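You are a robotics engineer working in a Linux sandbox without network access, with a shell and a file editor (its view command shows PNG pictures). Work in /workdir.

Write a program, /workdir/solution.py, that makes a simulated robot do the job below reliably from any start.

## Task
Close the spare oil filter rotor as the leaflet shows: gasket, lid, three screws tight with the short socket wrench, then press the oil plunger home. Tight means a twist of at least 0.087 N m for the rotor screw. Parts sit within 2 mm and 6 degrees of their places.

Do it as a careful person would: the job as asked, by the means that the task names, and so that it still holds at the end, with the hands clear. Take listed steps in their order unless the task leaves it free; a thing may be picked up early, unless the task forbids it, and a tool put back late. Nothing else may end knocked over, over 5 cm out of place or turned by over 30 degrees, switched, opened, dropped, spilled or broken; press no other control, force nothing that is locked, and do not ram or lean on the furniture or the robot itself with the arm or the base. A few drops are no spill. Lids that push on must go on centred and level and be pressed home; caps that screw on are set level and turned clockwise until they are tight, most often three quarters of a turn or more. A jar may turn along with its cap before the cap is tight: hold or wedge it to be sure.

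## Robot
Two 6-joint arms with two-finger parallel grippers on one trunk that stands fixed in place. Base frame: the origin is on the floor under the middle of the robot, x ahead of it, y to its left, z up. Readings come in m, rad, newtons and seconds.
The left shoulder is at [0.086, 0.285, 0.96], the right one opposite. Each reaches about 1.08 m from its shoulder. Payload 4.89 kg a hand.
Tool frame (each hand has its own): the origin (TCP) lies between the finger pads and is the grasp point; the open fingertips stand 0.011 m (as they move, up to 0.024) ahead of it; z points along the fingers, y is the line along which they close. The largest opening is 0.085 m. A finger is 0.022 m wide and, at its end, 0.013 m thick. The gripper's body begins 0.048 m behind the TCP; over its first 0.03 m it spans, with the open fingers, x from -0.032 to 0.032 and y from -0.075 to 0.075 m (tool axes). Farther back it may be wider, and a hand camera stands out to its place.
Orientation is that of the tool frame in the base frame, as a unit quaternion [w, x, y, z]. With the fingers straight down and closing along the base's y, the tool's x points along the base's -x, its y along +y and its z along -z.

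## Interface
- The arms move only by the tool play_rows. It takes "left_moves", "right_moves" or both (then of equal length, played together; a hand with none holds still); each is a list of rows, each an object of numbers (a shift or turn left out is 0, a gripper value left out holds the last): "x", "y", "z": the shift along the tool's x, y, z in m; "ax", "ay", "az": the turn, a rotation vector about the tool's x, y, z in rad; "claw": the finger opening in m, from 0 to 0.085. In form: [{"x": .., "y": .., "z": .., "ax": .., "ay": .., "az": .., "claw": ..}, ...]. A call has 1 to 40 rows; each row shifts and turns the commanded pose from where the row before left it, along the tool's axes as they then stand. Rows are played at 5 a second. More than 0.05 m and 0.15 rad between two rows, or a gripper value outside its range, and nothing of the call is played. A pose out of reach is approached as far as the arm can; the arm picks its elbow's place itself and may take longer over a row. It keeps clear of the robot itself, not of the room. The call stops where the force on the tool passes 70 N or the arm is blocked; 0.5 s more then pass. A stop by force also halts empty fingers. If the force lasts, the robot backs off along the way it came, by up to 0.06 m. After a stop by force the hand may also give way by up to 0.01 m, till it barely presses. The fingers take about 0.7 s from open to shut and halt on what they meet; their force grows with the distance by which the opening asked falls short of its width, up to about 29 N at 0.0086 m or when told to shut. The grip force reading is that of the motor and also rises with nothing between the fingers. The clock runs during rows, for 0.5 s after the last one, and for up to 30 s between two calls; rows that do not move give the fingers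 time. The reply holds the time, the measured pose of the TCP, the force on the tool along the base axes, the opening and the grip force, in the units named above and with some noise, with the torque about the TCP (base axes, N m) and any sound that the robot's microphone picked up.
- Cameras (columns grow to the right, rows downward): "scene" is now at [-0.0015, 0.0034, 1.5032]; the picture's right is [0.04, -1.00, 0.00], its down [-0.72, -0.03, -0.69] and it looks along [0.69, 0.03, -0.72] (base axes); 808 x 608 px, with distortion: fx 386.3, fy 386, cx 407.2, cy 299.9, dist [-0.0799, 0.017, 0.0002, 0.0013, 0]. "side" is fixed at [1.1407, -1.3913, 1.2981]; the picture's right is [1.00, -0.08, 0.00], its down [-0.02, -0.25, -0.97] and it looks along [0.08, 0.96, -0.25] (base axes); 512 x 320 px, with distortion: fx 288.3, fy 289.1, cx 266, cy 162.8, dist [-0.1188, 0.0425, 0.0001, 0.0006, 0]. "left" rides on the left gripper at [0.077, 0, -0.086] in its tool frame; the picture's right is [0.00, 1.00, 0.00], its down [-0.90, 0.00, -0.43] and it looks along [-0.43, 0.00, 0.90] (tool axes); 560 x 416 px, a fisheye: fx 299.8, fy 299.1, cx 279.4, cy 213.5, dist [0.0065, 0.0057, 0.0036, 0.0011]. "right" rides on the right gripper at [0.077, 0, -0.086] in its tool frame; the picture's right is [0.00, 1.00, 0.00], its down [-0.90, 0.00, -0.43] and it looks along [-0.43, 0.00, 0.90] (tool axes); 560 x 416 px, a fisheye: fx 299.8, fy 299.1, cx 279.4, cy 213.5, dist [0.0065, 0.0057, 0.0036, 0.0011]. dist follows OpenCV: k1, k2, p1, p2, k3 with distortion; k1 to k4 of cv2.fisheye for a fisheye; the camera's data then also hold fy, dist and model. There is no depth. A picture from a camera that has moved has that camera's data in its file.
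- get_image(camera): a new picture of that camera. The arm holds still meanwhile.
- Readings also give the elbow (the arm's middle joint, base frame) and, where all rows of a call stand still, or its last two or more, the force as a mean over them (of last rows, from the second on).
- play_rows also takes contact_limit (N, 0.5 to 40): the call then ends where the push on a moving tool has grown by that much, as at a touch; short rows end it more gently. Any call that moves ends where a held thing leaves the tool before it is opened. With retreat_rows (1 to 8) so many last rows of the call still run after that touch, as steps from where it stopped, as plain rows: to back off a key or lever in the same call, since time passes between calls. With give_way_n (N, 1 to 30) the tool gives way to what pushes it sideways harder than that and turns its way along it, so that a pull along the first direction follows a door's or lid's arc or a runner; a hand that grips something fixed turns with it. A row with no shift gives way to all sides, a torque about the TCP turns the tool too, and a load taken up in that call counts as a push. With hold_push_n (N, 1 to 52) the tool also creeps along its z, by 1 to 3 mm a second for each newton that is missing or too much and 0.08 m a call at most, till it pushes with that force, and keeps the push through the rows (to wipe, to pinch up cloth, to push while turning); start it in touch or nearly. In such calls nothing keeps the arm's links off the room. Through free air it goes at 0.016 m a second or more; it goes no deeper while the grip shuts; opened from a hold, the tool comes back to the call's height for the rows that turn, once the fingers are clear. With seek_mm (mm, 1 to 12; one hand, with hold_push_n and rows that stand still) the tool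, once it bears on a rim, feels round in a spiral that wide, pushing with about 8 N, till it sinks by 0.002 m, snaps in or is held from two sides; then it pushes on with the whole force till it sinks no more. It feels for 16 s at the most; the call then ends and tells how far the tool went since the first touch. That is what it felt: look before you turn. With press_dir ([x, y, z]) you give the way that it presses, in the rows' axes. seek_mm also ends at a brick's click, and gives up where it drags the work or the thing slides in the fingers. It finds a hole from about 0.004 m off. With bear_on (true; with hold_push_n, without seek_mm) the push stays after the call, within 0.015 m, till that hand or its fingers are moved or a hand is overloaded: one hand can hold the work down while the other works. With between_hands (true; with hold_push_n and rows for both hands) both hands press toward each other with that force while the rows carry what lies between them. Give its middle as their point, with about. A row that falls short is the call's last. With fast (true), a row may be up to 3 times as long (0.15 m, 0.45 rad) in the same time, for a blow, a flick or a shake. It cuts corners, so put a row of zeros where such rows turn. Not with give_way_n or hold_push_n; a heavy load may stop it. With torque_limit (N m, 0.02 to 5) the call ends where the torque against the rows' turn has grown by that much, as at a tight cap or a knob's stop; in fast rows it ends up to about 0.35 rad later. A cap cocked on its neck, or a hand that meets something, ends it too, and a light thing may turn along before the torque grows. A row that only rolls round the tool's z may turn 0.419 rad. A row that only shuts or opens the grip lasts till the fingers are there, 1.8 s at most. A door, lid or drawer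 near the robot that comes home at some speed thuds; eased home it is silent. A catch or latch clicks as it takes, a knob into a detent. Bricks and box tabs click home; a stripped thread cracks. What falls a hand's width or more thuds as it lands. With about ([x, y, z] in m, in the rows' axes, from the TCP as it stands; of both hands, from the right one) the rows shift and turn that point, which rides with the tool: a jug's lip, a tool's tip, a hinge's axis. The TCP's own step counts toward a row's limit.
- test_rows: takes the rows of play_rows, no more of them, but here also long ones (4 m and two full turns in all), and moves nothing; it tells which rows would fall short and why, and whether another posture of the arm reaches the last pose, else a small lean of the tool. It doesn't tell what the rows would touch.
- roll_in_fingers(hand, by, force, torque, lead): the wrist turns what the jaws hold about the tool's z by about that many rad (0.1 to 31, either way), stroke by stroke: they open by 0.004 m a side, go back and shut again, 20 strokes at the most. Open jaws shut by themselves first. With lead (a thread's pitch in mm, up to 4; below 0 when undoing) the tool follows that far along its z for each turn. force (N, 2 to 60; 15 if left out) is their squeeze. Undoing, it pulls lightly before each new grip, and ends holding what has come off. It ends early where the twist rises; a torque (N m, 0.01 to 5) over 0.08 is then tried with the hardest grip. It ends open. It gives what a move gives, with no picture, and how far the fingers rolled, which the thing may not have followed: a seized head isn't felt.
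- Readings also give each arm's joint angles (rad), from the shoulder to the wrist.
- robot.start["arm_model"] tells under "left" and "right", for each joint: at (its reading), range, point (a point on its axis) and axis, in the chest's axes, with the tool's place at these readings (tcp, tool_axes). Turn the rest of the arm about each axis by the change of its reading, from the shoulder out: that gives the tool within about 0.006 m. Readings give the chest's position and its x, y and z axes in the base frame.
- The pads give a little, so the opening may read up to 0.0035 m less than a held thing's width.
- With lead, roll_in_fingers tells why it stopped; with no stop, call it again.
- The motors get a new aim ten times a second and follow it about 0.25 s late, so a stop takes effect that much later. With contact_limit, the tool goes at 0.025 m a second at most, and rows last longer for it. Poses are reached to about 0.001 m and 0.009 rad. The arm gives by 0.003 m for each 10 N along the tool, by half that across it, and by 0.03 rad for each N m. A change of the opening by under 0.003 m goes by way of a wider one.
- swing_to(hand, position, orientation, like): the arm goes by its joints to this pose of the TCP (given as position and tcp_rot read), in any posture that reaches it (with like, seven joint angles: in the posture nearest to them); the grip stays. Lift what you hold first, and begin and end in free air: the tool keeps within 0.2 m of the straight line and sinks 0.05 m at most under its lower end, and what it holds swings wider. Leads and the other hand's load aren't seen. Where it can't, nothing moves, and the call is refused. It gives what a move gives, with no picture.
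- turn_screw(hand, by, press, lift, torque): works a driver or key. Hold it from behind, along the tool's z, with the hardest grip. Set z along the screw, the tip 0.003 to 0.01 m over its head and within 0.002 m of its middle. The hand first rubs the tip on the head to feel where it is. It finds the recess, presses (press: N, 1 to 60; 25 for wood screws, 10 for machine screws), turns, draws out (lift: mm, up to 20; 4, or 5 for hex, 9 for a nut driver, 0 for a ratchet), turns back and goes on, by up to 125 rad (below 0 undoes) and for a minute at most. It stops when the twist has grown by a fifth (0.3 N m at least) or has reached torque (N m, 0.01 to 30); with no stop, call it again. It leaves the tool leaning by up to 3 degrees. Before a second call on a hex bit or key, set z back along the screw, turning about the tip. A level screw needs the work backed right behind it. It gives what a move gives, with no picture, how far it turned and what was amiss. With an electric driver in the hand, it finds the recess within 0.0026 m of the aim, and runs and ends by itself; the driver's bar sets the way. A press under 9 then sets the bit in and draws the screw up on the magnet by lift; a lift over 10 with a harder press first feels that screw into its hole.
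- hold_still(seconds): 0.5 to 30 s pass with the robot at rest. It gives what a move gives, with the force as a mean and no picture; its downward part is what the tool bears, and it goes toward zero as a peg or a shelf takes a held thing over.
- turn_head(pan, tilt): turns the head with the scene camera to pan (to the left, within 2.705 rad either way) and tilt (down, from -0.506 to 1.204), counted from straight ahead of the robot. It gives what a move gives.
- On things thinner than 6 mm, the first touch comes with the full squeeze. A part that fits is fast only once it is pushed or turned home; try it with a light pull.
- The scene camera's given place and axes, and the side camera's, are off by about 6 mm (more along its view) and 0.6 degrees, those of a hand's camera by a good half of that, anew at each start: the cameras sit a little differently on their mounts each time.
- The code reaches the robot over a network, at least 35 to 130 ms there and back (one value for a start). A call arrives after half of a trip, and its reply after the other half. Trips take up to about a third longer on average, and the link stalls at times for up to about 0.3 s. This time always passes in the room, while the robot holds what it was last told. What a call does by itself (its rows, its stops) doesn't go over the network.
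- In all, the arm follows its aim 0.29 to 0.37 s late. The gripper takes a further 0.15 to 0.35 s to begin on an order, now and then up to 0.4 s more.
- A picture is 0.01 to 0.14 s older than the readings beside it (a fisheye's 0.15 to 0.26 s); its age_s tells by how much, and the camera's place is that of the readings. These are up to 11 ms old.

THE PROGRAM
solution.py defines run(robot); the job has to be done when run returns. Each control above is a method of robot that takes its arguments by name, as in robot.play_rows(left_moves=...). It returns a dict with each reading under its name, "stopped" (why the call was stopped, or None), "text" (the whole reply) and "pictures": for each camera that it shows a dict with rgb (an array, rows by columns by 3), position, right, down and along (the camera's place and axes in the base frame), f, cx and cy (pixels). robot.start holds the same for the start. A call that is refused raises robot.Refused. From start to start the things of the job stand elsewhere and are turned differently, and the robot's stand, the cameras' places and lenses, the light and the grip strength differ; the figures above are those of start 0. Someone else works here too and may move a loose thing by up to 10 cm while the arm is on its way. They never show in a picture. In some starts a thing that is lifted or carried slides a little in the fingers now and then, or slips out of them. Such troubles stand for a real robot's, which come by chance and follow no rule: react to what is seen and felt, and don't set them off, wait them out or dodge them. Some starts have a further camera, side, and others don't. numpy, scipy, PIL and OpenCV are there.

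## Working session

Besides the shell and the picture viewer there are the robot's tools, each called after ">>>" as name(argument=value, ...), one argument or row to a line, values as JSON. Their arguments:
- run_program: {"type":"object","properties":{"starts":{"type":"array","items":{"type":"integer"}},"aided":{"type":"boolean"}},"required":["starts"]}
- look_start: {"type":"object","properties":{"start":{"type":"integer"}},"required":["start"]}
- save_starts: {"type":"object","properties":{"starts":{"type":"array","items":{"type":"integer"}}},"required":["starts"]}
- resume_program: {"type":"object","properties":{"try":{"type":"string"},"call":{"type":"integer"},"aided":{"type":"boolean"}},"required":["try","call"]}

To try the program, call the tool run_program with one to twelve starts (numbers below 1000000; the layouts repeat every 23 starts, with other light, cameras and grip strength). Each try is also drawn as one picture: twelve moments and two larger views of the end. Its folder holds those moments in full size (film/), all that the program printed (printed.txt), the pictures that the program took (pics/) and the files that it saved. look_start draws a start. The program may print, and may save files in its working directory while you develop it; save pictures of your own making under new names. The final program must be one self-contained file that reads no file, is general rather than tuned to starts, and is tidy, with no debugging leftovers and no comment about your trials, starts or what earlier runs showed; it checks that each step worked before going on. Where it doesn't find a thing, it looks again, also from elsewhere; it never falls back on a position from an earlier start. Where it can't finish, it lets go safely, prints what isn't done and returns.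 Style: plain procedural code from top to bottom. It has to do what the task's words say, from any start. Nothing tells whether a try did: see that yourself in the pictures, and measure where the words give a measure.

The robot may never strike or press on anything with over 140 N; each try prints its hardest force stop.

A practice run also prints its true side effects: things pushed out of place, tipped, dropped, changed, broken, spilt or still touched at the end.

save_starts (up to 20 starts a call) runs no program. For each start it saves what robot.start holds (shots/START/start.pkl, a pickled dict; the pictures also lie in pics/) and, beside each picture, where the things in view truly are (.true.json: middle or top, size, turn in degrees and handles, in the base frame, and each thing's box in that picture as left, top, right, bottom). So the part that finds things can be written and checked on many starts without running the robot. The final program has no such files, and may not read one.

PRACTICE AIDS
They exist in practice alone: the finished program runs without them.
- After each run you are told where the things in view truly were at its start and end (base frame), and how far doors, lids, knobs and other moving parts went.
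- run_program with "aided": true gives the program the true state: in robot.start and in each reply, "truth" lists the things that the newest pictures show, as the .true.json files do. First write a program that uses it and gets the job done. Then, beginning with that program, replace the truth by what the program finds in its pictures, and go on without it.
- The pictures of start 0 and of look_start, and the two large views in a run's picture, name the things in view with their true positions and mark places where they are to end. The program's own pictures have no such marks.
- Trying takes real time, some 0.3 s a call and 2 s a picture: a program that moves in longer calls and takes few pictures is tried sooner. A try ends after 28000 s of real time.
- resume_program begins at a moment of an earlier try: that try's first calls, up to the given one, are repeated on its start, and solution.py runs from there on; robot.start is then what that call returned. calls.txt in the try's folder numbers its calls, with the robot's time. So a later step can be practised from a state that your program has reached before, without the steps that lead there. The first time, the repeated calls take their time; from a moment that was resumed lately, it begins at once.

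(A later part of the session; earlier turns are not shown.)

```bash
cd /workdir; cat src/c_match.py
```

```text
# ---------------------------------------------------------------- finding a part's pose

FACE = 0.792  # height of the rotor's sealing face
DRUM_FOOT = 0.775  # below this height the rotor is only a slim stalk
LID_TOP = FACE + 0.0045  # height of the fitted lid's flange
BLOCK_FLOOR, BLOCK_TOP = 0.744, 0.78  # heights of the hole in the wrench's block
BOLT_CIRCLE = 0.028
THIRDS = np.arange(3) * 2 * np.pi / 3
DISCS, SMALL = ("gasket", "lid"), ("screw", "plunger")
LIGHT, RED, BLUE = np.eye(3)
LUMA = LIGHT + 0.3 * RED + 0.1 * BLUE


def rod(radius, low, high=None, middle=(0.0, 0.0), ink=255):
    """Rim points of a cylinder along a part's z; with no ink it is a hole."""
    rim = radius * heading(np.linspace(0, 2 * np.pi, 48, endpoint=False)) + [*middle[:2], 0.0]
    return np.r_[rim + UP * low, rim + UP * (low if high is None else high)], ink


def bolt_holes(radius, z, ink=255):
    return [rod(radius, z, middle=BOLT_CIRCLE * heading(angle), ink=ink) for angle in THIRDS]


def bar(radius, length, z):
    """Rim points of a cylinder along a part's x."""
    return rod(radius, -length / 2, length / 2)[0][:, ::-1] + UP * z, 255


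SCREW_HEAD = [rod(0.005, 0.0087, 0.0102), rod(0.0042, 0.0102, 0.0155)]
SCREW_SHANK = [rod(0.0024, 0.0002, 0.0087)]
SCREW_TOP = [rod(0.004, 0.0157, ink=0)]
GASKET = [rod(0.037, 0.0, 0.0015), rod(0.0207, 0.0008, ink=0)]
PLUNGER = [rod(0.0045, 0.0, 0.01), rod(0.0073, 0.01, 0.022)]
WRENCH = [rod(0.0068, 0.0, 0.029), rod(0.004, 0.029, 0.116), bar(0.004, 0.1, 0.121), rod(0.0055, 0.115, 0.126)]

# A look is a list of layers: the tint in which a shape stands out (None: either way) and the shape.
LOOKS = {
    "hole": [(-LUMA, [rod(0.0024, 0.0)])],
    "rotor": [(-LUMA, bolt_holes(0.0024, 0.0)), (None, [rod(0.0204, 0.0)])],
    "gasket": [(None, GASKET), (None, bolt_holes(0.0035, 0.001)),
               (-RED, GASKET), (RED, bolt_holes(0.0035, 0.001))],
    "gasket outline": [(None, GASKET), (-RED, GASKET)],
    "lid": [(-LUMA, bolt_holes(0.00275, 0.0082)), (None, [rod(0.0367, 0.006, 0.008)]),
            (-BLUE, [rod(0.0367, 0.005, 0.008)])],
    "lid outline": [(None, bolt_holes(0.00275, 0.005)), (None, [rod(0.0367, 0.005, 0.007)]),
                    (-BLUE, [rod(0.0367, 0.005, 0.008)])],
    "screw": [(2 * RED - LIGHT, SCREW_HEAD), (-LUMA, SCREW_HEAD + SCREW_TOP),
              (None, SCREW_HEAD + SCREW_SHANK + SCREW_TOP)],
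    "screw outline": [(2 * RED - LIGHT, SCREW_HEAD + SCREW_SHANK), (None, SCREW_HEAD + SCREW_SHANK)],
    "stray screw": [(BLUE - LIGHT, SCREW_HEAD)],
    "plunger": [(LUMA, [rod(0.0072, 0.0215)]), (-LUMA, [rod(0.0025, 0.022)]), (None, PLUNGER)],
    "plunger outline": [(None, PLUNGER), (LUMA, PLUNGER)],
    "wrench": [(None, WRENCH[2:]), (LUMA, WRENCH[2:]), (None, [rod(0.004, 0.05, 0.116)]),
               (None, [rod(0.0051, 0.1253)])],
    "wrench outline": [(None, WRENCH), (LUMA, WRENCH)],
    "block": [(-LUMA, [rod(0.0075, 0.0)])],
    "wrench hub": [(None, [rod(0.0051, 0.1253)])],
}


def slopes(image, blur):
    """The gradient of a picture as complex numbers."""
    smooth = cv2.GaussianBlur(image, (0, 0), blur)
    gradient = np.dstack([cv2.Sobel(smooth, -1, 0, 1), cv2.Sobel(smooth, -1, 1, 0)]) / 8
    gradient[np.isnan(gradient)] = 0.0
    return gradient.view(np.complex64)[..., 0]


def either_way(edge):
    """Doubles the angles of a gradient, so that light on dark equals dark on light."""
    return edge ** 2 / (np.abs(edge) + 1e-12)


def match(views, layers, poses, span, grain, plane=np.eye(3)):
    """Fits a part's outlines to the edges in these views.

    Each pose (origin, axes) is tried at all shifts in the plane up to span, in steps of grain.
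    Returns the best origin and axes and how well they fit, from 0 to about 1.
    """
    centre = np.mean([origin + axes @ layers[0][1][0][0].mean(0) for origin, axes in poses], 0)
    scores, slack = 0.0, int(span / grain) + 1
    for view in views:
        eye = (camera(view)[0] - centre) @ plane

        def shadow(points):
            rays = (points - centre) @ plane - eye
            return (eye - rays * eye[2] / rays[:, 2:])[:, :2] / grain

        drawings = [[[(shadow(origin + points @ axes.T), ink) for points, ink in shape]
                     for _, shape in layers] for origin, axes in poses]
        corners = np.vstack([rim for drawing in drawings for shape in drawing for rim, _ in shape])
        low, high = np.floor(corners.min(0)) - 5, np.ceil(corners.max(0)) + 5
        patch = lattice(*(np.arange(a - slack, b + slack) * grain for a, b in zip(low, high)), [0.0])
        tint = np.dstack(tints(colours(view, centre + patch[:, :, 0] @ plane.T))).astype(np.float32)
        pixel = np.linalg.norm(eye) / view["f"] / grain
        size, fields = [fft.next_fast_len(count) for count in tint.shape[:2]], []
        for weights, _ in layers:
            edge = float(pixel) * slopes(tint @ np.float32(LUMA if weights is None else weights), 0.5 * pixel)
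            edge /= np.abs(edge) ** 0.7 * 0.3 ** 0.3 + 0.015
            fields.append(fft.fft2(either_way(edge) if weights is None else edge, size))
        tried = []
        for drawing in drawings:
            total = 0.0
            for (weights, _), shape, field in zip(layers, drawing, fields):
                canvas = np.zeros((high - low).astype(int), np.uint8)
                for rim, ink in shape:
                    outline = cv2.convexHull(np.rint(16 * (rim - low)[:, ::-1]).astype(np.int32))
                    cv2.fillConvexPoly(canvas, outline, ink, cv2.LINE_AA, 4)
                edge = slopes(canvas.astype(np.float32), 1.0)
                edge *= 1 / (np.abs(edge).sum() + 1e-6)
                total += field * fft.fft2(either_way(edge) if weights is None else edge, size).conj()
            tried.append(fft.ifft2(total).real[:2 * slack + 1, :2 * slack + 1])
        scores += np.array(tried) / (len(views) * len(layers))
    best, *peak = np.unravel_index(scores.argmax(), scores.shape)
    crest = np.maximum(scores[best] - 0.97 * scores.max(), 0.0) + 1e-12
    crest *= gap(lattice(*map(np.arange, crest.shape)), peak) < 4
    shift = (np.array(ndimage.center_of_mass(crest)) - slack) * grain
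    return poses[best][0] + plane @ [*shift, 0.0], poses[best][1], float(scores.max())


def spun(origin, axes, half_range, step):
    """The same pose turned about the upright by several angles."""
    return [(origin, turn(UP * angle) @ axes) for angle in np.arange(-half_range, half_range + 1e-9, step)]


def polish(views, layers, origin, axes, steps, grain):
    """Improves a pose by trying these steps, each a lift and a turn, either way."""
    pivot = layers[0][1][0][0].mean(0)
    for _ in range(12):
        tried = [(sign * lift * UP, turn(sign * twist) @ axes) for lift, twist in steps for sign in (1, -1)]
        poses = [(origin, axes)] + [(origin + lift + (axes - turned) @ pivot, turned) for lift, turned in tried]
        origin, axes, score = match(views, layers, poses, 8 * grain, grain)
        if axes is poses[0][1]:
            break
    return origin, axes, score


def fit_disc(views, kind, place, span, axes=np.eye(3), half_range=np.pi / 3):
    """Pose of a level part with three bolt holes."""
    origin, axes, _ = match(views, LOOKS[kind], spun(place, axes, half_range, 0.07), span, 0.0006)
    origin, axes, _ = match(views, LOOKS[kind], spun(origin, axes, 0.06, 0.015), 0.0015, 0.0003)
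    return match(views, LOOKS[kind], spun(origin, axes, 0.012, 0.004), 0.001, 0.0002)


def holes_of(origin, axes):
    return origin + BOLT_CIRCLE * heading(THIRDS) @ axes.T


def calibrate(close_views, far_views, place):
    """Finds the rotor's pose and the errors of both cameras' mounts from the bolt holes."""
    def adopt(values):
        state["mount"] = dict(zip(HANDS, values[:12].reshape(2, 6)))
        return at_height(values[12:14], FACE), turn(UP * values[14])

    def misses(values):
        holes = holes_of(*adopt(values))
        errors = [project(view, holes[index]) - seen for view, index, seen in sightings]
        return np.concatenate(errors + [values[:12] * 20])

    rough = [match([view], LOOKS["rotor"], spun(place, np.eye(3), np.pi / 3, 0.07), 0.014, 0.0006)
             for view in close_views]
    angle = np.angle(sum(score * np.exp(3j * bearing(axes[:, 0])) for _, axes, score in rough)) / 3
    values = np.r_[np.zeros(12), place[:2], angle]
    expected = [holes_of(origin, turn(UP * angle)) for origin, _, _ in rough]
    for span in (0.002, 0.003, 0.0012):
        sightings = []
        for view, holes in zip(close_views + far_views, expected):
            for index, hole in enumerate(holes):
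                found, _, score = match([view], LOOKS["hole"], [(hole, np.eye(3))], span, 0.0001)
                if score > 0.45:
                    sightings.append((view, index, project(view, found)))
        fit = least_squares(misses, values, x_scale=0.001, loss="cauchy", f_scale=0.4)
        values = fit.x
        expected = [holes_of(*adopt(values))] * len(close_views + far_views)
    note("calibrate", len(sightings), np.sqrt(np.mean(fit.fun[:-12] ** 2)), quiet=True)  #D
    if len(sightings) < 15 or np.median(np.abs(fit.fun)) > 0.5:
        raise Snag("the rotor's holes were not seen clearly")
    return adopt(values)
```

```bash
cd /workdir; cat src/d_find.py
```

```text
# ---------------------------------------------------------------- the bench from above

CELL = 0.002
BENCH = lattice(np.arange(0.55, 1.06, CELL), np.arange(-0.62, 0.56, CELL), [0.0])[:, :, 0]

# What gives a thing away from afar: its height, its tint, and the bands in and around it.
HINTS = {
    "rotor": (0.748, lambda light, red, blue: red < -0.15, (0.04, 0.054), (0.08, 0.09)),
    "gasket": (0.75, lambda light, red, blue: red < -0.15, (0.023, 0.035), (0.04, 0.046)),
    "lid": (0.748, lambda light, red, blue: blue < -0.3 - red, (0.0, 0.034), (0.04, 0.046)),
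    "screw": (0.749, lambda light, red, blue: 2 * red - light, (0.0, 0.005), (0.006, 0.01)),
    "plunger": (0.761, lambda light, red, blue: light + blue, (0.002, 0.007), (0.008, 0.012)),
    "wrench": (0.785, lambda light, red, blue: red > 0.2, (0.0, 0.02), (0.05, 0.06)),
}


def from_above(views, z):
    """The tints that each view shows at this height over each cell of the bench."""
    return tints(np.array([colours(view, BENCH + UP * z) for view in views]))


def band_mean(images, valid, band):
    """The mean of each picture over a ring round each cell, and how much of that ring was seen."""
    reach = np.arange(-int(band[1] / CELL), int(band[1] / CELL) + 1) * CELL
    radius = np.linalg.norm(lattice(reach, reach), axis=-1)
    ring = np.float32((radius >= band[0]) & (radius <= band[1]))[None]
    total, cover = (signal.fftconvolve(np.float32(np.where(valid, part, 0.0)), ring / ring.sum(), "same", (1, 2))
                    for part in (images, 1.0))
    return total / np.maximum(cover, 0.3), cover


def candidates(kind, views, allowed, count):
    """The places in the allowed cells that look most like this kind of thing."""
    z, tint, inner, outer = HINTS[kind]
    light, red, blue = from_above(views, z)
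    (inside, cover), (around, cover_around) = (
        band_mean(tint(light, red, blue), np.isfinite(light), band) for band in (inner, outer))
    seen = (cover > 0.6) & (cover_around > 0.3)
    score, votes = (seen * np.tanh(2 * (inside - around))).sum(0), seen.sum(0) + 0.5
    score = np.where(allowed, score / votes, 0.0)
    peaks = (score == ndimage.maximum_filter(score, 7)) & (score > 0.05)
    return BENCH[peaks][np.argsort(-score[peaks])[:count]]


def leaflet_heights(views):
    """Heights of the standing leaflets, from the long bright edge at their foot."""
    light, red, _ = from_above(views, TABLE + 0.002)
    behind, before = np.roll(light, -2, 1), np.roll(light, 2, 1)
    rising = (behind - before > 0.15) & (behind > 0.12) & (np.abs(np.roll(red, -2, 1)) < 0.16)
    edge = rising.sum(0) >= np.clip(np.isfinite(light).sum(0) / 2, 1, 2)
    feet = np.zeros_like(edge)
    for slant in range(-10, 11):
        line = cv2.line(np.zeros((21, 71), np.float32), (0, 10 - slant), (70, 10 + slant), 1 / 71)
        feet |= cv2.filter2D(np.float32(edge), -1, line, borderType=cv2.BORDER_CONSTANT) > 0.6
    feet &= BENCH[..., 0] > 0.75
    depth = np.cumsum(np.maximum.accumulate(ndimage.maximum_filter(feet, (1, 21)), 0), 0) * CELL
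    return TABLE + np.minimum(2.1 * ndimage.grey_closing(depth, (1, 45)), 0.28)


def fixture_heights(views):
    """Heights of the wooden, dark and blue things, carved from their outlines in all views."""
    heights, standing = np.full(BENCH.shape[:2], TABLE), True
    for z in np.arange(TABLE + 0.003, 0.87, 0.006):
        light, red, blue = from_above(views, z)
        solid = (red - blue > 0.3) | (blue > 0.15) | (light < -0.9) | (light > 0.3) & (blue < -0.1)
        seen = np.isfinite(light).sum(0)
        standing = standing & ndimage.binary_closing(solid.sum(0) > 0.75 * seen, np.ones((3, 3)))
        heights[standing] = z + 0.003
    return ndimage.grey_opening(heights, 4)


def rectangle_round(cells):
    """The cells of the smallest rectangle round these cells, and its corners."""
    corners = cv2.boxPoints(cv2.minAreaRect(np.argwhere(cells)[:, ::-1].astype(np.float32)))
    return cv2.fillConvexPoly(np.zeros(cells.shape), np.rint(corners).astype(np.int32), 1.0), corners


def rotor_heights(views):
    """Heights of the rotor, of the green plate under it and of that plate's bolts."""
    light, red, _ = from_above(views, 0.748)
    distance = gap(BENCH, state["rotor"][0])
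    green = ((red < -0.15).sum(0) > 0.5 * np.isfinite(light).sum(0)) & (distance < 0.082)
    plate, corners = rectangle_round(green | (distance < 0.05))
    for corner in corners.mean(0) + 0.8 * (corners - corners.mean(0)):
        cv2.circle(plate, np.rint(corner).astype(int), 3, 1.5, -1)
    return np.where(distance < 0.0395, FACE + 0.0015, TABLE + 0.008 * plate)


def stand_heights(views, gasket):
    """Heights of the pale wooden stand that the gasket lies on."""
    light, red, blue = from_above(views, gasket["origin"][2])
    distance = gap(BENCH, gasket["origin"])
    pale = ((light > 0.15) & (red > 0.0) & (blue < -0.1)).sum(0) > 0.6 * np.isfinite(light).sum(0)
    stand = pale & (distance < 0.058) | (distance < 0.02)
    return TABLE + (gasket["origin"][2] - TABLE) * rectangle_round(stand)[0]


def height_under(points):
    cells = np.rint((points - BENCH[0, 0])[..., :2] / CELL).astype(int)
    cells = np.clip(cells, 0, np.array(BENCH.shape[:2]) - 1)
    return state["heights"][cells[..., 0], cells[..., 1]]


def free_spot(hands):
    """The place with the most bare bench round it, in easy reach of these hands and away from the edges."""
    offset = BENCH - state["rotor"][0]
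    bare = (state["heights"] == TABLE) & (np.abs(offset[..., :2] - [0.02, -0.08]) < [0.11, 0.32]).all(-1)
    for part in state["parts"]:
        bare &= gap(BENCH, middle(part)) > (0.012 if part["kind"] in SMALL else 0.045)
    room = ndimage.distance_transform_edt(bare) * CELL
    for hand in hands:
        room *= gap(BENCH, state["arms"][hand]["point"][0]) < 0.83
    return at_height(BENCH.reshape(-1, 3)[room.argmax()], TABLE)


def in_sight(eye, point):
    ray = point + np.linspace(0.006, 0.15, 40)[:, None] * unit(eye - point)
    return (ray[:, 2] > height_under(ray) - 0.004).all()


def best_views(views, point, count):
    """The nearest views that show this point."""
    useful = [view for view in views if in_sight(camera(view)[0], point)
              and np.isfinite(colours(view, point + 0.006 * heading(THIRDS)[None])).mean() > 0.5]
    return sorted(useful, key=lambda view: np.linalg.norm(camera(view)[0] - point))[:count]


# ---------------------------------------------------------------- the loose parts

# The true solids, and the tilts in degrees at which each kind may come to rest.
SOLIDS = {
    "gasket": [rod(0.037, 0.0, 0.0015)],
    "lid": [rod(0.0197, 0.0, 0.005), rod(0.0367, 0.005, 0.008), rod(0.018, 0.008, 0.011),
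            rod(0.0102, 0.011, 0.0235)],
    "screw": [rod(0.0025, 0.0, 0.0085), rod(0.0052, 0.0085, 0.0102), rod(0.0042, 0.0102, 0.0157)],
    "plunger": PLUNGER,
    "wrench": WRENCH,
}
TILTS = {"gasket": (0,), "lid": (0, 180), "screw": (0, 71, 100), "plunger": (0, 30, 90), "wrench": (0, 90)}
# How to look for each kind: the spins of an upright one, the span and the grain of the shifts,
# the least fit that counts, and by how much a tilted one has to fit better.
SEARCHES = {
    "gasket": (np.arange(30) * 0.07, 0.012, 0.0006, 0.25, 0.0),
    "lid": (np.arange(30) * 0.07, 0.012, 0.0006, 0.25, 0.0),
    "screw": ((0.0,), 0.005, 0.0004, 0.3, 0.04),
    "plunger": ((0.0,), 0.005, 0.0004, 0.3, 0.04),
    "wrench": (np.arange(24) * np.pi / 24, 0.08, 0.0016, 0.17, 0.2),
}
LEAST_FIT = {kind: row[3] for kind, row in SEARCHES.items()}
# Where each kind shows its colour (a radius and a height), and the least and the most of its three tints.
COLOURS = {
    "gasket": (0.032, 0.001, (-9, -9, -9), (9, -0.1, 9)),
    "lid": (0.032, 0.007, (-9, -0.1, -9), (9, 9, -0.1)),
    "screw": (0.0015, 0.012, (-1.5, 0.022, -0.1), (0.45, 0.2, 0.1)),
    "plunger": (0.0015, 0.016, (-0.5, -0.12, -0.1), (9, 0.15, 0.3)),
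    "wrench": (0.0015, 0.121, (-0.7, -0.12, -0.12), (9, 0.15, 0.3)),
}


def rims(kind):
    return np.vstack([rim for rim, _ in SOLIDS[kind]])


def length(kind):
    return rims(kind)[:, 2].max()


def resting(kind, place, level, axes):
    """The pose of a part that rests on this level with its middle over this place."""
    return at_height(place - axes[:, 2] * length(kind) / 2, level - (rims(kind) @ axes[2]).min()), axes


def tipped(tilt, direction):
    return turn(UP * direction) @ turn([np.radians(tilt), 0.0, 0.0])


def middle(part):
    return part["origin"] + part["axes"][:, 2] * length(part["kind"]) / 2


def surface(part):
    """Points all over a part."""
    points = []
    for rim, _ in SOLIDS[part["kind"]]:
        low, high = rim[:48:2], rim[48::2]
        shares = np.linspace(0, 1, int(np.linalg.norm(high[0] - low[0]) / 0.004) + 2)
        points += [low + share * (high - low) for share in shares]
        points += [high + share * (high.mean(0) - high) for share in (0.15, 0.3, 0.45, 0.7)]
    return part["origin"] + np.vstack(points) @ part["axes"].T


def fallen(part):
    return part["axes"][2, 2] < 0.5


def fitted(kind):
    return [part for part in state["parts"] if part["kind"] == kind and part.get("fitted")]


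def misses_at(part):
    """The closing directions of the grips that failed where this part is."""
    return [closing for place, closing in state["misses"] if gap(place, middle(part)) < 0.008]


def promise(part):
    """How likely a find is to be real."""
    return part["fit"] + believable(part) - 0.06 * len(misses_at(part))


def beyond_doubt(part):
    return promise(part) > 1 + 1.45 * LEAST_FIT[part["kind"]]


def levels_at(kind, place, tilt):
    """The heights on which a part may rest at this place."""
    if kind == "wrench":
        if "block" in state and gap(place, state["block"][0]) > 0.05:
            return (TABLE,)
        return (TABLE,) if tilt else (BLOCK_FLOOR, BLOCK_TOP)
    if gap(place, state["rotor"][0]) < 0.037:
        return (FACE if kind == "gasket" else FACE - 0.002,)
    if kind == "gasket":
        return TABLE, TABLE + 0.012
    ground = height_under(place + 0.005 * heading(np.arange(8) * np.pi / 4)).max()
    return (TABLE, 0.748) if ground > 0.745 else (TABLE,)


def refined(views, layers, origin, axes, may_lean):
    """The pose of a large part made exact; it is taken to lean only where that fits clearly better."""
    level = leaning = origin, axes, 0.0
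    for size in (1.0, 0.3):
        spin = [(0.0, 0.03 * size * UP)]
        lean = [(0.003 * size, 0.0 * UP)] + [(0.0, 0.07 * size * way) for way in np.eye(3)[:2]]
        level = polish(views, layers, *level[:2], spin, 0.0005)
        if may_lean:
            leaning = polish(views, layers, *leaning[:2], spin + lean, 0.0005)
    note("lean?", round(level[2], 3), round(leaning[2], 3), round(leaning[1][2, 2], 4), quiet=True)  #D
    return max(level, (*leaning[:2], leaning[2] / 1.06), key=lambda pose: pose[2])


def locate(kind, views, place, tilts):
    """The part of this kind near this place, in the pose that fits the views best."""
    spins, span, grain, least, handicap = SEARCHES[kind]
    parts = []
    for tilt in tilts:
        ways = np.linspace(0, 2 * np.pi, max(16, 2 * len(spins)), endpoint=False) if tilt % 180 else spins
        for level in levels_at(kind, place, tilt):
            poses = [resting(kind, place, level, tipped(tilt, way)) for way in ways]
            layers = look_of(dict(kind=kind, axes=poses[0][1]))
            origin, axes, fit = match(views, layers, poses, span, grain)
            if kind not in SMALL and fit > 0.7 * least:
                origin, axes, fit = refined(views, layers, origin, axes, kind in DISCS or tilt)
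            parts.append(dict(kind=kind, origin=origin, axes=axes, fit=fit - handicap * (tilt > 0), views=views))
    return max(parts, key=lambda part: part["fit"])


def look_of(part):
    return LOOKS["stray screw" if "stray" in part else part["kind"] + " outline" * bool(fallen(part))]


def mean_tints(views, centre, radius, axes=np.eye(3)):
    """The usual tints of a ring in these views; zero if none of them shows it."""
    ring = centre + radius * heading(np.arange(12) * np.pi / 6) @ axes.T
    seen = np.vstack([colours(view, ring[None]) for view in views])
    return np.zeros(3) if np.isnan(seen).all() else np.nanmedian(tints(seen), (1, 2))


def believable(part):
    """Whether a part fits its pictures well and has the right colours in and around it."""
    radius, z, least, most = COLOURS[part["kind"]]
    plane = part["axes"] if part["kind"] in DISCS else np.eye(3)
    inside = mean_tints(part["views"], part["origin"] + z * part["axes"][:, 2], radius, plane)
    part["inside"] = inside  #D
    if part["fit"] < LEAST_FIT[part["kind"]] or (inside < least).any() or (inside > most).any():
        return False
    if part["kind"] not in SMALL or "stray" in part:
        return True
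    light, red, blue = mean_tints(part["views"], middle(part), 0.011)
    buried = height_under(middle(part)) > TABLE + 0.01 and part["origin"][2] < TABLE + 0.02
    return light > -0.8 and red - blue < 0.35 and not buried


def strays(views):
    """What may be screws that have fallen over on the fitted lid."""
    for angle in np.arange(12) * np.pi / 6:
        place = at_height(state["rotor"][0], LID_TOP) + 0.026 * heading(angle)
        close = best_views(views, place + 0.008 * UP, 4)
        if len(close) >= 2:
            poses = [resting("screw", place, LID_TOP, tipped(71 * (k > 0), k * np.pi / 6)) for k in range(13)]
            origin, axes, fit = match(close, LOOKS["stray screw"], poses, 0.007, 0.0004)
            yield dict(kind="screw", origin=origin, axes=axes, fit=fit - 0.15, views=close, stray=True)


def gaskets_on_edge(views):
    """What may be a gasket that leans steeply against the rotor."""
    for angle in np.arange(12) * np.pi / 6:
        place = state["rotor"][0] + 0.048 * heading(angle)
        close = best_views(views, place, 4)
        if len(close) >= 2:
            poses = [resting("gasket", place, 0.746, tipped(tilt, angle + aside))
                     for tilt in (48, 60, 72) for aside in np.pi / 2 + np.array([-0.17, 0.0, 0.17])]
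            origin, axes, fit = match(close, LOOKS["gasket outline"], poses, 0.012, 0.0008)
            note("on edge", origin, axes[:, 2], fit, quiet=True)  #D
            if fit > 0.7 * LEAST_FIT["gasket"]:
                origin, axes, fit = refined(close, LOOKS["gasket outline"], origin, axes, True)
                yield dict(kind="gasket", origin=origin, axes=axes, fit=fit - 0.1, views=close)


def likely_parts(kind, views, tilts, near=None):
    """What may be parts of a kind that are not known yet, the clearest first."""
    rotor, parts = state["rotor"][0], []
    allowed = gap(BENCH, rotor) > 0.042
    if near is not None:
        allowed &= gap(BENCH, near) < 0.14
    for part in state["parts"]:
        allowed &= gap(BENCH, middle(part)) > (0.039 if part["kind"] in DISCS else 0.009)
    if kind in SMALL:
        parts += strays(views) if kind == "screw" and fitted("lid") else []
        places = candidates(kind, views, allowed & (state["heights"] < TABLE + 0.01), 30)
        views = [without_wood(view) for view in views]
    elif kind in DISCS:
        places = list(candidates(kind, views, allowed, 3))
        if kind in state["last seen"]:
            places += list(rotor + 0.014 * heading(np.arange(4) * np.pi / 2))
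            parts += gaskets_on_edge(views) if kind == "gasket" else []
    else:
        places = [near] if near is not None else BENCH[50:160:55, 110:520:55].reshape(-1, 3)
    for place in places:
        close = best_views(views, at_height(place, max(height_under(place), 0.755)), 4)
        if len(close) >= 2:
            parts.append(locate(kind, close, place, tilts))
            note("candidate", kind, parts[-1]["origin"], parts[-1]["axes"][2, 2], parts[-1]["fit"], believable(parts[-1]), quiet=True)  #D
    distinct = []
    for part in sorted(parts, key=promise, reverse=True):
        others = distinct + [other for other in state["parts"] if other["kind"] not in DISCS]
        if all(gap(middle(part), middle(other)) > 0.008 for other in others):
            distinct.append(part)
    return distinct


def find(kind, views, count, tilts=(0,), near=None):
    return [part for part in likely_parts(kind, views, tilts, near)[:count] if believable(part)]


def survey():
    """Pictures of the whole bench from both hands."""
    views = []
    for hand in HANDS:
        withdraw(hand)
    for x, left_y, right_y, yaw in ((0.7, 0.1, -0.36, 0.0), (0.7, 0.32, -0.13, 0.0),
                                    (0.83, 0.3, -0.1, 1.57), (0.83, 0.1, -0.3, 1.57)):
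        move_both({hand: (np.array([x, y, CLEAR]), attitude(SIDE[hand] * yaw))
                   for hand, y in zip(HANDS, (left_y, right_y))}, claw=0.0)
        views += [look(hand) for hand in HANDS]
    return views


def views_around(place):
    """Pictures of a place from three sides, taken from above everything."""
    hand, views = nearest_hand(place), []
    for yaw in (1.4, 0.0, -1.4):
        axes = attitude(arm_heading(hand, place) + yaw)
        travel(hand, *drawn_in(hand, at_height(place - 0.035 * axes[:, 0], CLEAR), axes), claw=0.0)
        views.append(look(hand))
    return views


def views_of_rotor(hand, place):
    """Close pictures of the rotor from five sides."""
    views, outward = [], bearing(place - state["arms"][hand]["point"][0])
    travel(hand, *drawn_in(hand, at_height(place + [-0.04, 0.04 * SIDE[hand], 0.0], CLEAR), DOWN), claw=0.0)
    for yaw, pitch, roll, ahead in ((0.0, 0.5, 0.0, (0.03, 0.0, 0.1)), (1.2, 0.0, 0.0, (0.035, 0.0, 0.05)),
                                    (0.0, 0.0, 0.35, (0.04, 0.0, 0.06)), (-1.2, 0.0, 0.0, (0.035, 0.0, 0.05)),
                                    (0.0, -0.15, 0.0, (0.05, 0.02, 0.08))):
        axes = attitude(yaw + outward / 2, pitch, roll * SIDE[hand])
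        move(hand, *drawn_in(hand, place - axes @ ahead, axes))
        views.append(look(hand))
    return views


def find_near(kind, place):
    """Looks at a place from close by; a part that shows off to one side gets a second look."""
    for _ in range(2):
        found = find(kind, views_around(place), 1, TILTS[kind], place)
        if not found or gap(middle(found[0]), place) < 0.05:
            break
        place = middle(found[0])
    return found


def places_to_look(kind, near):
    """First a likely place, then the best guesses from a new survey of the whole bench."""
    if near is not None:
        yield near
    yield from map(middle, likely_parts(kind, survey(), TILTS[kind])[:3])


def search(kind, near=None):
    """Looks for a part that is not known till it has a clear find, or else takes the best one."""
    found = []
    for place in places_to_look(kind, near):
        found = sorted(found + find_near(kind, place), key=promise, reverse=True)
        if found and beyond_doubt(found[0]):
            break
    if not found:
        raise Snag(f"no {kind} was found")
    note("search", kind, found[0]["origin"], found[0]["axes"][:, 2], found[0]["fit"], "stray" in found[0])  #D
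    state["parts"].append(found[0])
    return found[0]


def wrench_in_block(views):
    for place in candidates("wrench", views, True, 3):
        for wrench in find("wrench", views_around(place), 1, near=place):
            return wrench
    raise Snag("the wrench was not found")


def study_bench():
    """Finds the rotor, the fixtures and the loose parts."""
    views = survey()
    places = candidates("rotor", views, BENCH[..., 0] < 0.86, 1)
    if not len(places):
        raise Snag("the rotor was not found")
    place = at_height(places[0], FACE)
    close = [view for hand in HANDS for view in views_of_rotor(hand, place)]
    state["heights"] = np.full(BENCH.shape[:2], TABLE)
    state["rotor"] = calibrate(close, best_views(views, place, 4), place)
    state["parts"] = []
    for kind in DISCS:
        state["parts"] += find(kind, views + close, 1)
    state["parts"].append(wrench_in_block(views))
    state["block"] = state["parts"][-1]["origin"], state["parts"][-1]["axes"]
    fixtures = fixture_heights(views + close[::5])
    fixtures[gap(BENCH, state["rotor"][0]) < 0.06] = TABLE
    for part in state["parts"]:
        if part["kind"] == "lid":
            fixtures[gap(BENCH, part["origin"]) < 0.044] = TABLE
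        if part["kind"] == "gasket":
            near = gap(BENCH, part["origin"]) < 0.058
            fixtures[near] = stand_heights(views, part)[near]
    state["heights"] = np.maximum.reduce([leaflet_heights(views), fixtures, rotor_heights(views)])
    state["parts"] += find("plunger", views + close, 1, (0, 30))
    state["parts"] += find("screw", views + close, 3)
```

```bash
cd /workdir; cat src/e_plan.py
```

```text
# ---------------------------------------------------------------- planning a grip

# A seat is a pose that a part may be given. A hold is the tool's place and axes in the axes of a part.
# A grip is a hold with the fingers' opening before and after they shut, what speaks against it, and
# its use: to "fit" the part as it is held, to "pass on" to the other hand, or to "set aside".

# Grips on the head of an upright part: the two openings, the fingertips' height over the part's foot,
# how far a ledge under the fingertips reaches, and the pitches and shifts on the pad that may be used.
HEAD_GRIPS = {
    "lid": (0.036, 0.0204, 0.0128, 0.011, (0.0, 0.25, -0.25), (0.0,)),
    "screw": (0.02, 0.008, 0.0107, 0.0035, (0.0, 0.25, -0.25, 0.5, -0.5), (0.0, 0.005, -0.005)),
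    "plunger": (0.026, 0.0146, 0.014, 0.005, (0.0, 0.25, -0.25, 0.5, -0.5), (0.0, 0.004, -0.004)),
    "wrench": (0.03, 0.0088, 0.057, 0.0, (0.0,), (0.0,)),
}
# Grips on the stem of a fallen part: the two openings, the place of the pads' edge along its axis,
# and how far the ledge next to that edge reaches.
STEM_GRIPS = {
    "lid": (0.054, 0.0394, 0.004, 0.0),
    "screw": (0.016, 0.005, 0.0073, 0.0046),
    "plunger": (0.02, 0.009, 0.0088, 0.0058),
    "wrench": (0.028, 0.0136, 0.026, 0.0),
}


def tool_at(origin, axes, grip):
    return origin + axes @ grip["hold"][0], axes @ grip["hold"][1]


def hold_of(origin, axes, position, frame):
    return (position - origin) @ axes, axes.T @ frame


def lever_of(grip):
    """The part's origin in tool axes."""
    return -grip["hold"][0] @ grip["hold"][1]


def standoff(grip):
    """How far back from a hold the fingertips are well clear of the part."""
    position, frame = grip["hold"]
    return 0.043 - ((rims(grip["kind"]) - position) @ frame[:, 2]).min()


def lowest_tip(position, axes, width):
    """Height of the fingertips' lowest corner."""
    return position[2] + fingertips(width) * axes[2, 2] - np.abs(axes[2, :2]) @ [0.011, width / 2 + 0.013]


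def head_grip(kind, yaw, pitch=0.0, shift=0.0):
    wide, width, height, ledge, _, _ = HEAD_GRIPS[kind]
    frame = attitude(yaw, pitch)
    position = UP * (height + ledge * abs(np.tan(pitch))) - frame @ [shift, 0.0, fingertips(width)]
    holes_hidden = abs(wrap(yaw, THIRDS[1])) if kind == "lid" else 0.0
    return dict(kind=kind, use="fit", hold=(position, frame), wide=wide, width=width, rest=np.eye(3),
                cost=0.012 * abs(pitch) + 0.4 * abs(shift) + 0.004 * holes_hidden)


def head_grips(part):
    """Grips on an upright part, with the fingertips no lower than the bench."""
    kind = part["kind"]
    yaws = np.arange(0, 2 * np.pi, np.pi if kind == "wrench" else np.pi / 12)
    for yaw, pitch, shift in itertools.product(yaws, *HEAD_GRIPS[kind][4:]):
        grip = head_grip(kind, yaw, pitch, shift)
        lift = max(TABLE - lowest_tip(*tool_at(part["origin"], part["axes"], grip), grip["width"]), 0.0)
        yield dict(grip, hold=(grip["hold"][0] + lift * UP, grip["hold"][1]), cost=grip["cost"] + 2 * lift)


def gasket_grips(part):
    """Grips across the whole gasket or only across its band, with the fingertips under both edges."""
    origin, axes = part["origin"], part["axes"]
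    spans = (-0.037, 0.085, 1), (0.0175, 0.03, 1), (0.0175, 0.03, -1)
    depths = (0.001, 0.0034, 0.007) if "gasket" in state["last seen"] else (0.0034,)
    for spoke, (inner, wide, side), rolled, depth in itertools.product(
            heading(np.arange(24) * np.pi / 12) @ axes.T, spans, (0, 1), depths):
        frame = attitude(bearing(side * spoke) - np.pi / 2, 0.0, rolled * side * np.arcsin(spoke[2]))
        edges = np.outer((inner, 0.037), spoke) @ frame
        width = np.ptp(edges[:, 1])
        position = origin + frame @ [0.0, edges[:, 1].mean(), edges[:, 2].max() + depth - fingertips(width)]
        lift = max(TABLE - 0.0005 - lowest_tip(position, frame, width), 0.0)
        steep = frame[:, 2] @ axes[:, 2] > -0.92
        if lift < depth + 0.0003 and abs(spoke[2]) < 0.3:
            yield dict(kind="gasket", use="set aside" if steep else "fit", rest=axes if steep else np.eye(3),
                       hold=hold_of(origin, axes, position + lift * UP, frame), wide=wide, width=width,
                       cost=0.006 * (inner > 0) + 0.3 * np.ptp(edges[:, 2]) + lift - depth)


def stem_grips(part):
    """Grips on a lying or upturned part that leave its head free for the other hand."""
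    kind, origin, axes = part["kind"], part["origin"], part["axes"]
    wide, width, edge, ledge = STEM_GRIPS[kind]
    rise = axes[2, 2]
    if rise < -0.7:
        holds = [((edge - fingertips(width)) * UP, turn(UP * yaw)) for yaw in np.arange(12) * np.pi / 6]
    else:
        way = unit(at_height(axes[:, 2], 0.0))
        corner = origin + edge * axes[:, 2] - ledge * abs(rise) * way
        corner[2] = max(corner[2] - 0.004, surface(part)[:, 2].min() + 0.001)
        position = corner - 0.011 * way + fingertips(width) * UP
        holds = [hold_of(origin, axes, position, attitude(bearing(side * way)))
                 for side in ((1, -1) if rise < 0.2 else (1,))]
    for hold in holds:
        yield dict(kind=kind, use="pass on", hold=hold, wide=wide, width=width, rest=axes, cost=0.0)


def pinches(part):
    """Grips on a small part from any side, only good for carrying it to where there is more room."""
    kind, origin, axes = part["kind"], part["origin"], part["axes"]
    points, head = surface(part), origin + 0.7 * length(kind) * axes[:, 2]
    pitches, shifts = (0.0, 0.2, -0.2, 0.45, -0.45, 0.6, -0.75), (0.0, 0.006, -0.006, 0.009, -0.009)
    for yaw, pitch, shift in itertools.product(np.arange(24) * np.pi / 12, pitches, shifts):
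        frame = attitude(yaw, pitch)
        across = (points - head) @ frame[:, 1]
        position = head + frame @ [shift, (across.min() + across.max()) / 2, 0.0]
        position += frame[:, 2] * (points[:, 2].min() + 0.001 - lowest_tip(position, frame, 0.0)) / frame[2, 2]
        depth = (position - head) @ frame[:, 2] + fingertips(0.0)
        askew = abs(np.sin(2 * np.arccos(np.clip(axes[:, 2] @ frame[:, 1], -1, 1))))
        if depth > 0.0:
            yield dict(kind=kind, use="set aside", hold=hold_of(origin, axes, position, frame),
                       wide=np.ptp(across) + 0.008, width=0.006, rest=axes,
                       cost=0.011 + 0.003 * (askew + pitch ** 2) + 0.3 * abs(shift) + 2 * max(0.003 - depth, 0.0))


def grips_for(part):
    if part["kind"] == "gasket":
        yield from gasket_grips(part)
    elif "stray" not in part:
        yield from stem_grips(part) if fallen(part) else head_grips(part)
    if part["kind"] in SMALL:
        yield from pinches(part)


def obstacles(place, without):
    """Points on all that stands near this place, save one part."""
    heights, distance = state["heights"], gap(BENCH, place)
    tops = BENCH + UP * heights[..., None]
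    wide = (BENCH + UP * ndimage.maximum_filter(heights, 3)[..., None])[::3, ::3]
    points = [tops[(distance < 0.06) & (heights > TABLE)],
              wide[(np.abs(distance[::3, ::3] - 0.14) < 0.08) & (wide[..., 2] > TABLE)]]
    beside = ndimage.minimum_filter(heights, 3)
    beside[(gap(BENCH, state["rotor"][0]) < 0.04) & (beside < DRUM_FOOT)] = DRUM_FOOT
    for z in np.arange(TABLE + 0.006, 0.84, 0.006):
        points.append(BENCH[(distance < 0.06) & (heights > z) & (beside < z)] + UP * z)
    points += [surface(part) for part in state["parts"] if part is not without
               and gap(part["origin"], place) < 0.22]
    return np.vstack(points + [place - UP])


def clearance(points, position, axes, grip):
    """How near the hand comes to any of the points on its way along the fingers to this pose."""
    local = np.float32((points - position) @ axes)
    local[:, 1] = np.abs(local[:, 1])
    boxes = np.float32(np.vstack([hand_boxes(grip["wide"]), hand_boxes(grip["width"])[:1]]))
    boxes[:, 0, 2] = -1.0
    outside = np.maximum(boxes[:, None, 0] - local, local - boxes[:, None, 1])
    return float((np.linalg.norm(np.maximum(outside, 0), axis=-1) + np.minimum(outside.max(-1), 0)).min())


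def passes(position, axes, grip):
    """Whether a hand and its load have room at this pose."""
    points = obstacles(position, None)
    load = position + (rims(grip["kind"]) - grip["hold"][0]) @ grip["hold"][1] @ axes.T
    below = gap(points, load.mean(0)) < gap(load, load.mean(0)).max() + 0.02
    return clearance(points, position, axes, grip) > 0.014 and (points[below, 2] < load[:, 2].min() - 0.016).all()


def carrying_height(hand, goal):
    """The lowest safe height for the held part's way, so that it would not fall far."""
    for height in np.arange(0.84, CLEAR, 0.012):
        way = poses_between(hand, raised(hand, *pose(hand), height), raised(hand, *goal, height), 12)
        if all(passes(position, axes, state["held"][hand]) for position, axes in way):
            return height
    return CLEAR


def wrist_turn(hand, position, axes):
    return abs(split(hand, position, axes)[0] - arm_heading(hand, position))


def best_seat(hand, part, grip, seats):
    """A seat that this hand reaches with room to spare; the groups of seats are tried in order."""
    for group in seats:
        points, options = obstacles(group[0][0], part), []
        for seat in group:
            tool = tool_at(*seat, grip)
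            room = clearance(points, *tool, grip)
            if room > 0.0:
                options.append((min(room, 0.012) - 0.0005 * wrist_turn(hand, *tool), seat, tool))
        for _, seat, (position, axes) in sorted(options, key=lambda option: -option[0]):
            if reachable(hand, position + 0.02 * UP, axes):
                return seat
    return None


def serves(hand, part, grip, seats):
    """Whether a part that is taken with this grip can go on to one of the seats."""
    if not seats or grip["use"] == "set aside":
        return True
    if grip["use"] == "pass on":
        hand, grip = OTHER[hand], head_grip(part["kind"], 0.0)
    return best_seat(hand, part, grip, seats) is not None


def plan_grip(part, seats):
    """The hand and the grip that leave the most room and let the part reach a seat, with their merit."""
    points, options = obstacles(middle(part), part), []
    for grip in grips_for(part):
        position, axes = tool_at(part["origin"], part["axes"], grip)
        room = clearance(points, position, axes, grip)
        failures = sum(abs(axes[:, 1] @ closing) > 0.92 for closing in misses_at(part))
        for hand in HANDS:
            stretch = gap(position, state["arms"][hand]["point"][0])
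            if room > -0.002 and axes[2, 2] < -0.7 and stretch < 1.1:
                awkward = 0.0004 * wrist_turn(hand, position, axes) + 0.003 * stretch
                options.append((min(3 * room, room, 0.012) - grip["cost"] - 0.006 * failures - awkward, hand, grip))
    for merit, hand, grip in sorted(options, key=lambda option: -option[0]):
        if reachable(hand, *tool_at(part["origin"], part["axes"], grip)) and serves(hand, part, grip, seats):
            note("plan", part["kind"], hand, grip["use"], "room", round(1e3 * clearance(points, *tool_at(part["origin"], part["axes"], grip), grip), 1), "tool", *tool_at(part["origin"], part["axes"], grip)[1].T[[0, 2]].round(2), quiet=True)  #D
            return merit, hand, grip
    return -np.inf, None, None


def seats_at(origin, axes, count):
    """The same seat, turned about the upright in this many ways."""
    return [(origin, turn(UP * 2 * np.pi * k / count) @ axes) for k in range(count)]


def seats_on_rotor(place, z, count):
    return seats_at(at_height(place, z), state["rotor"][1], count)
```

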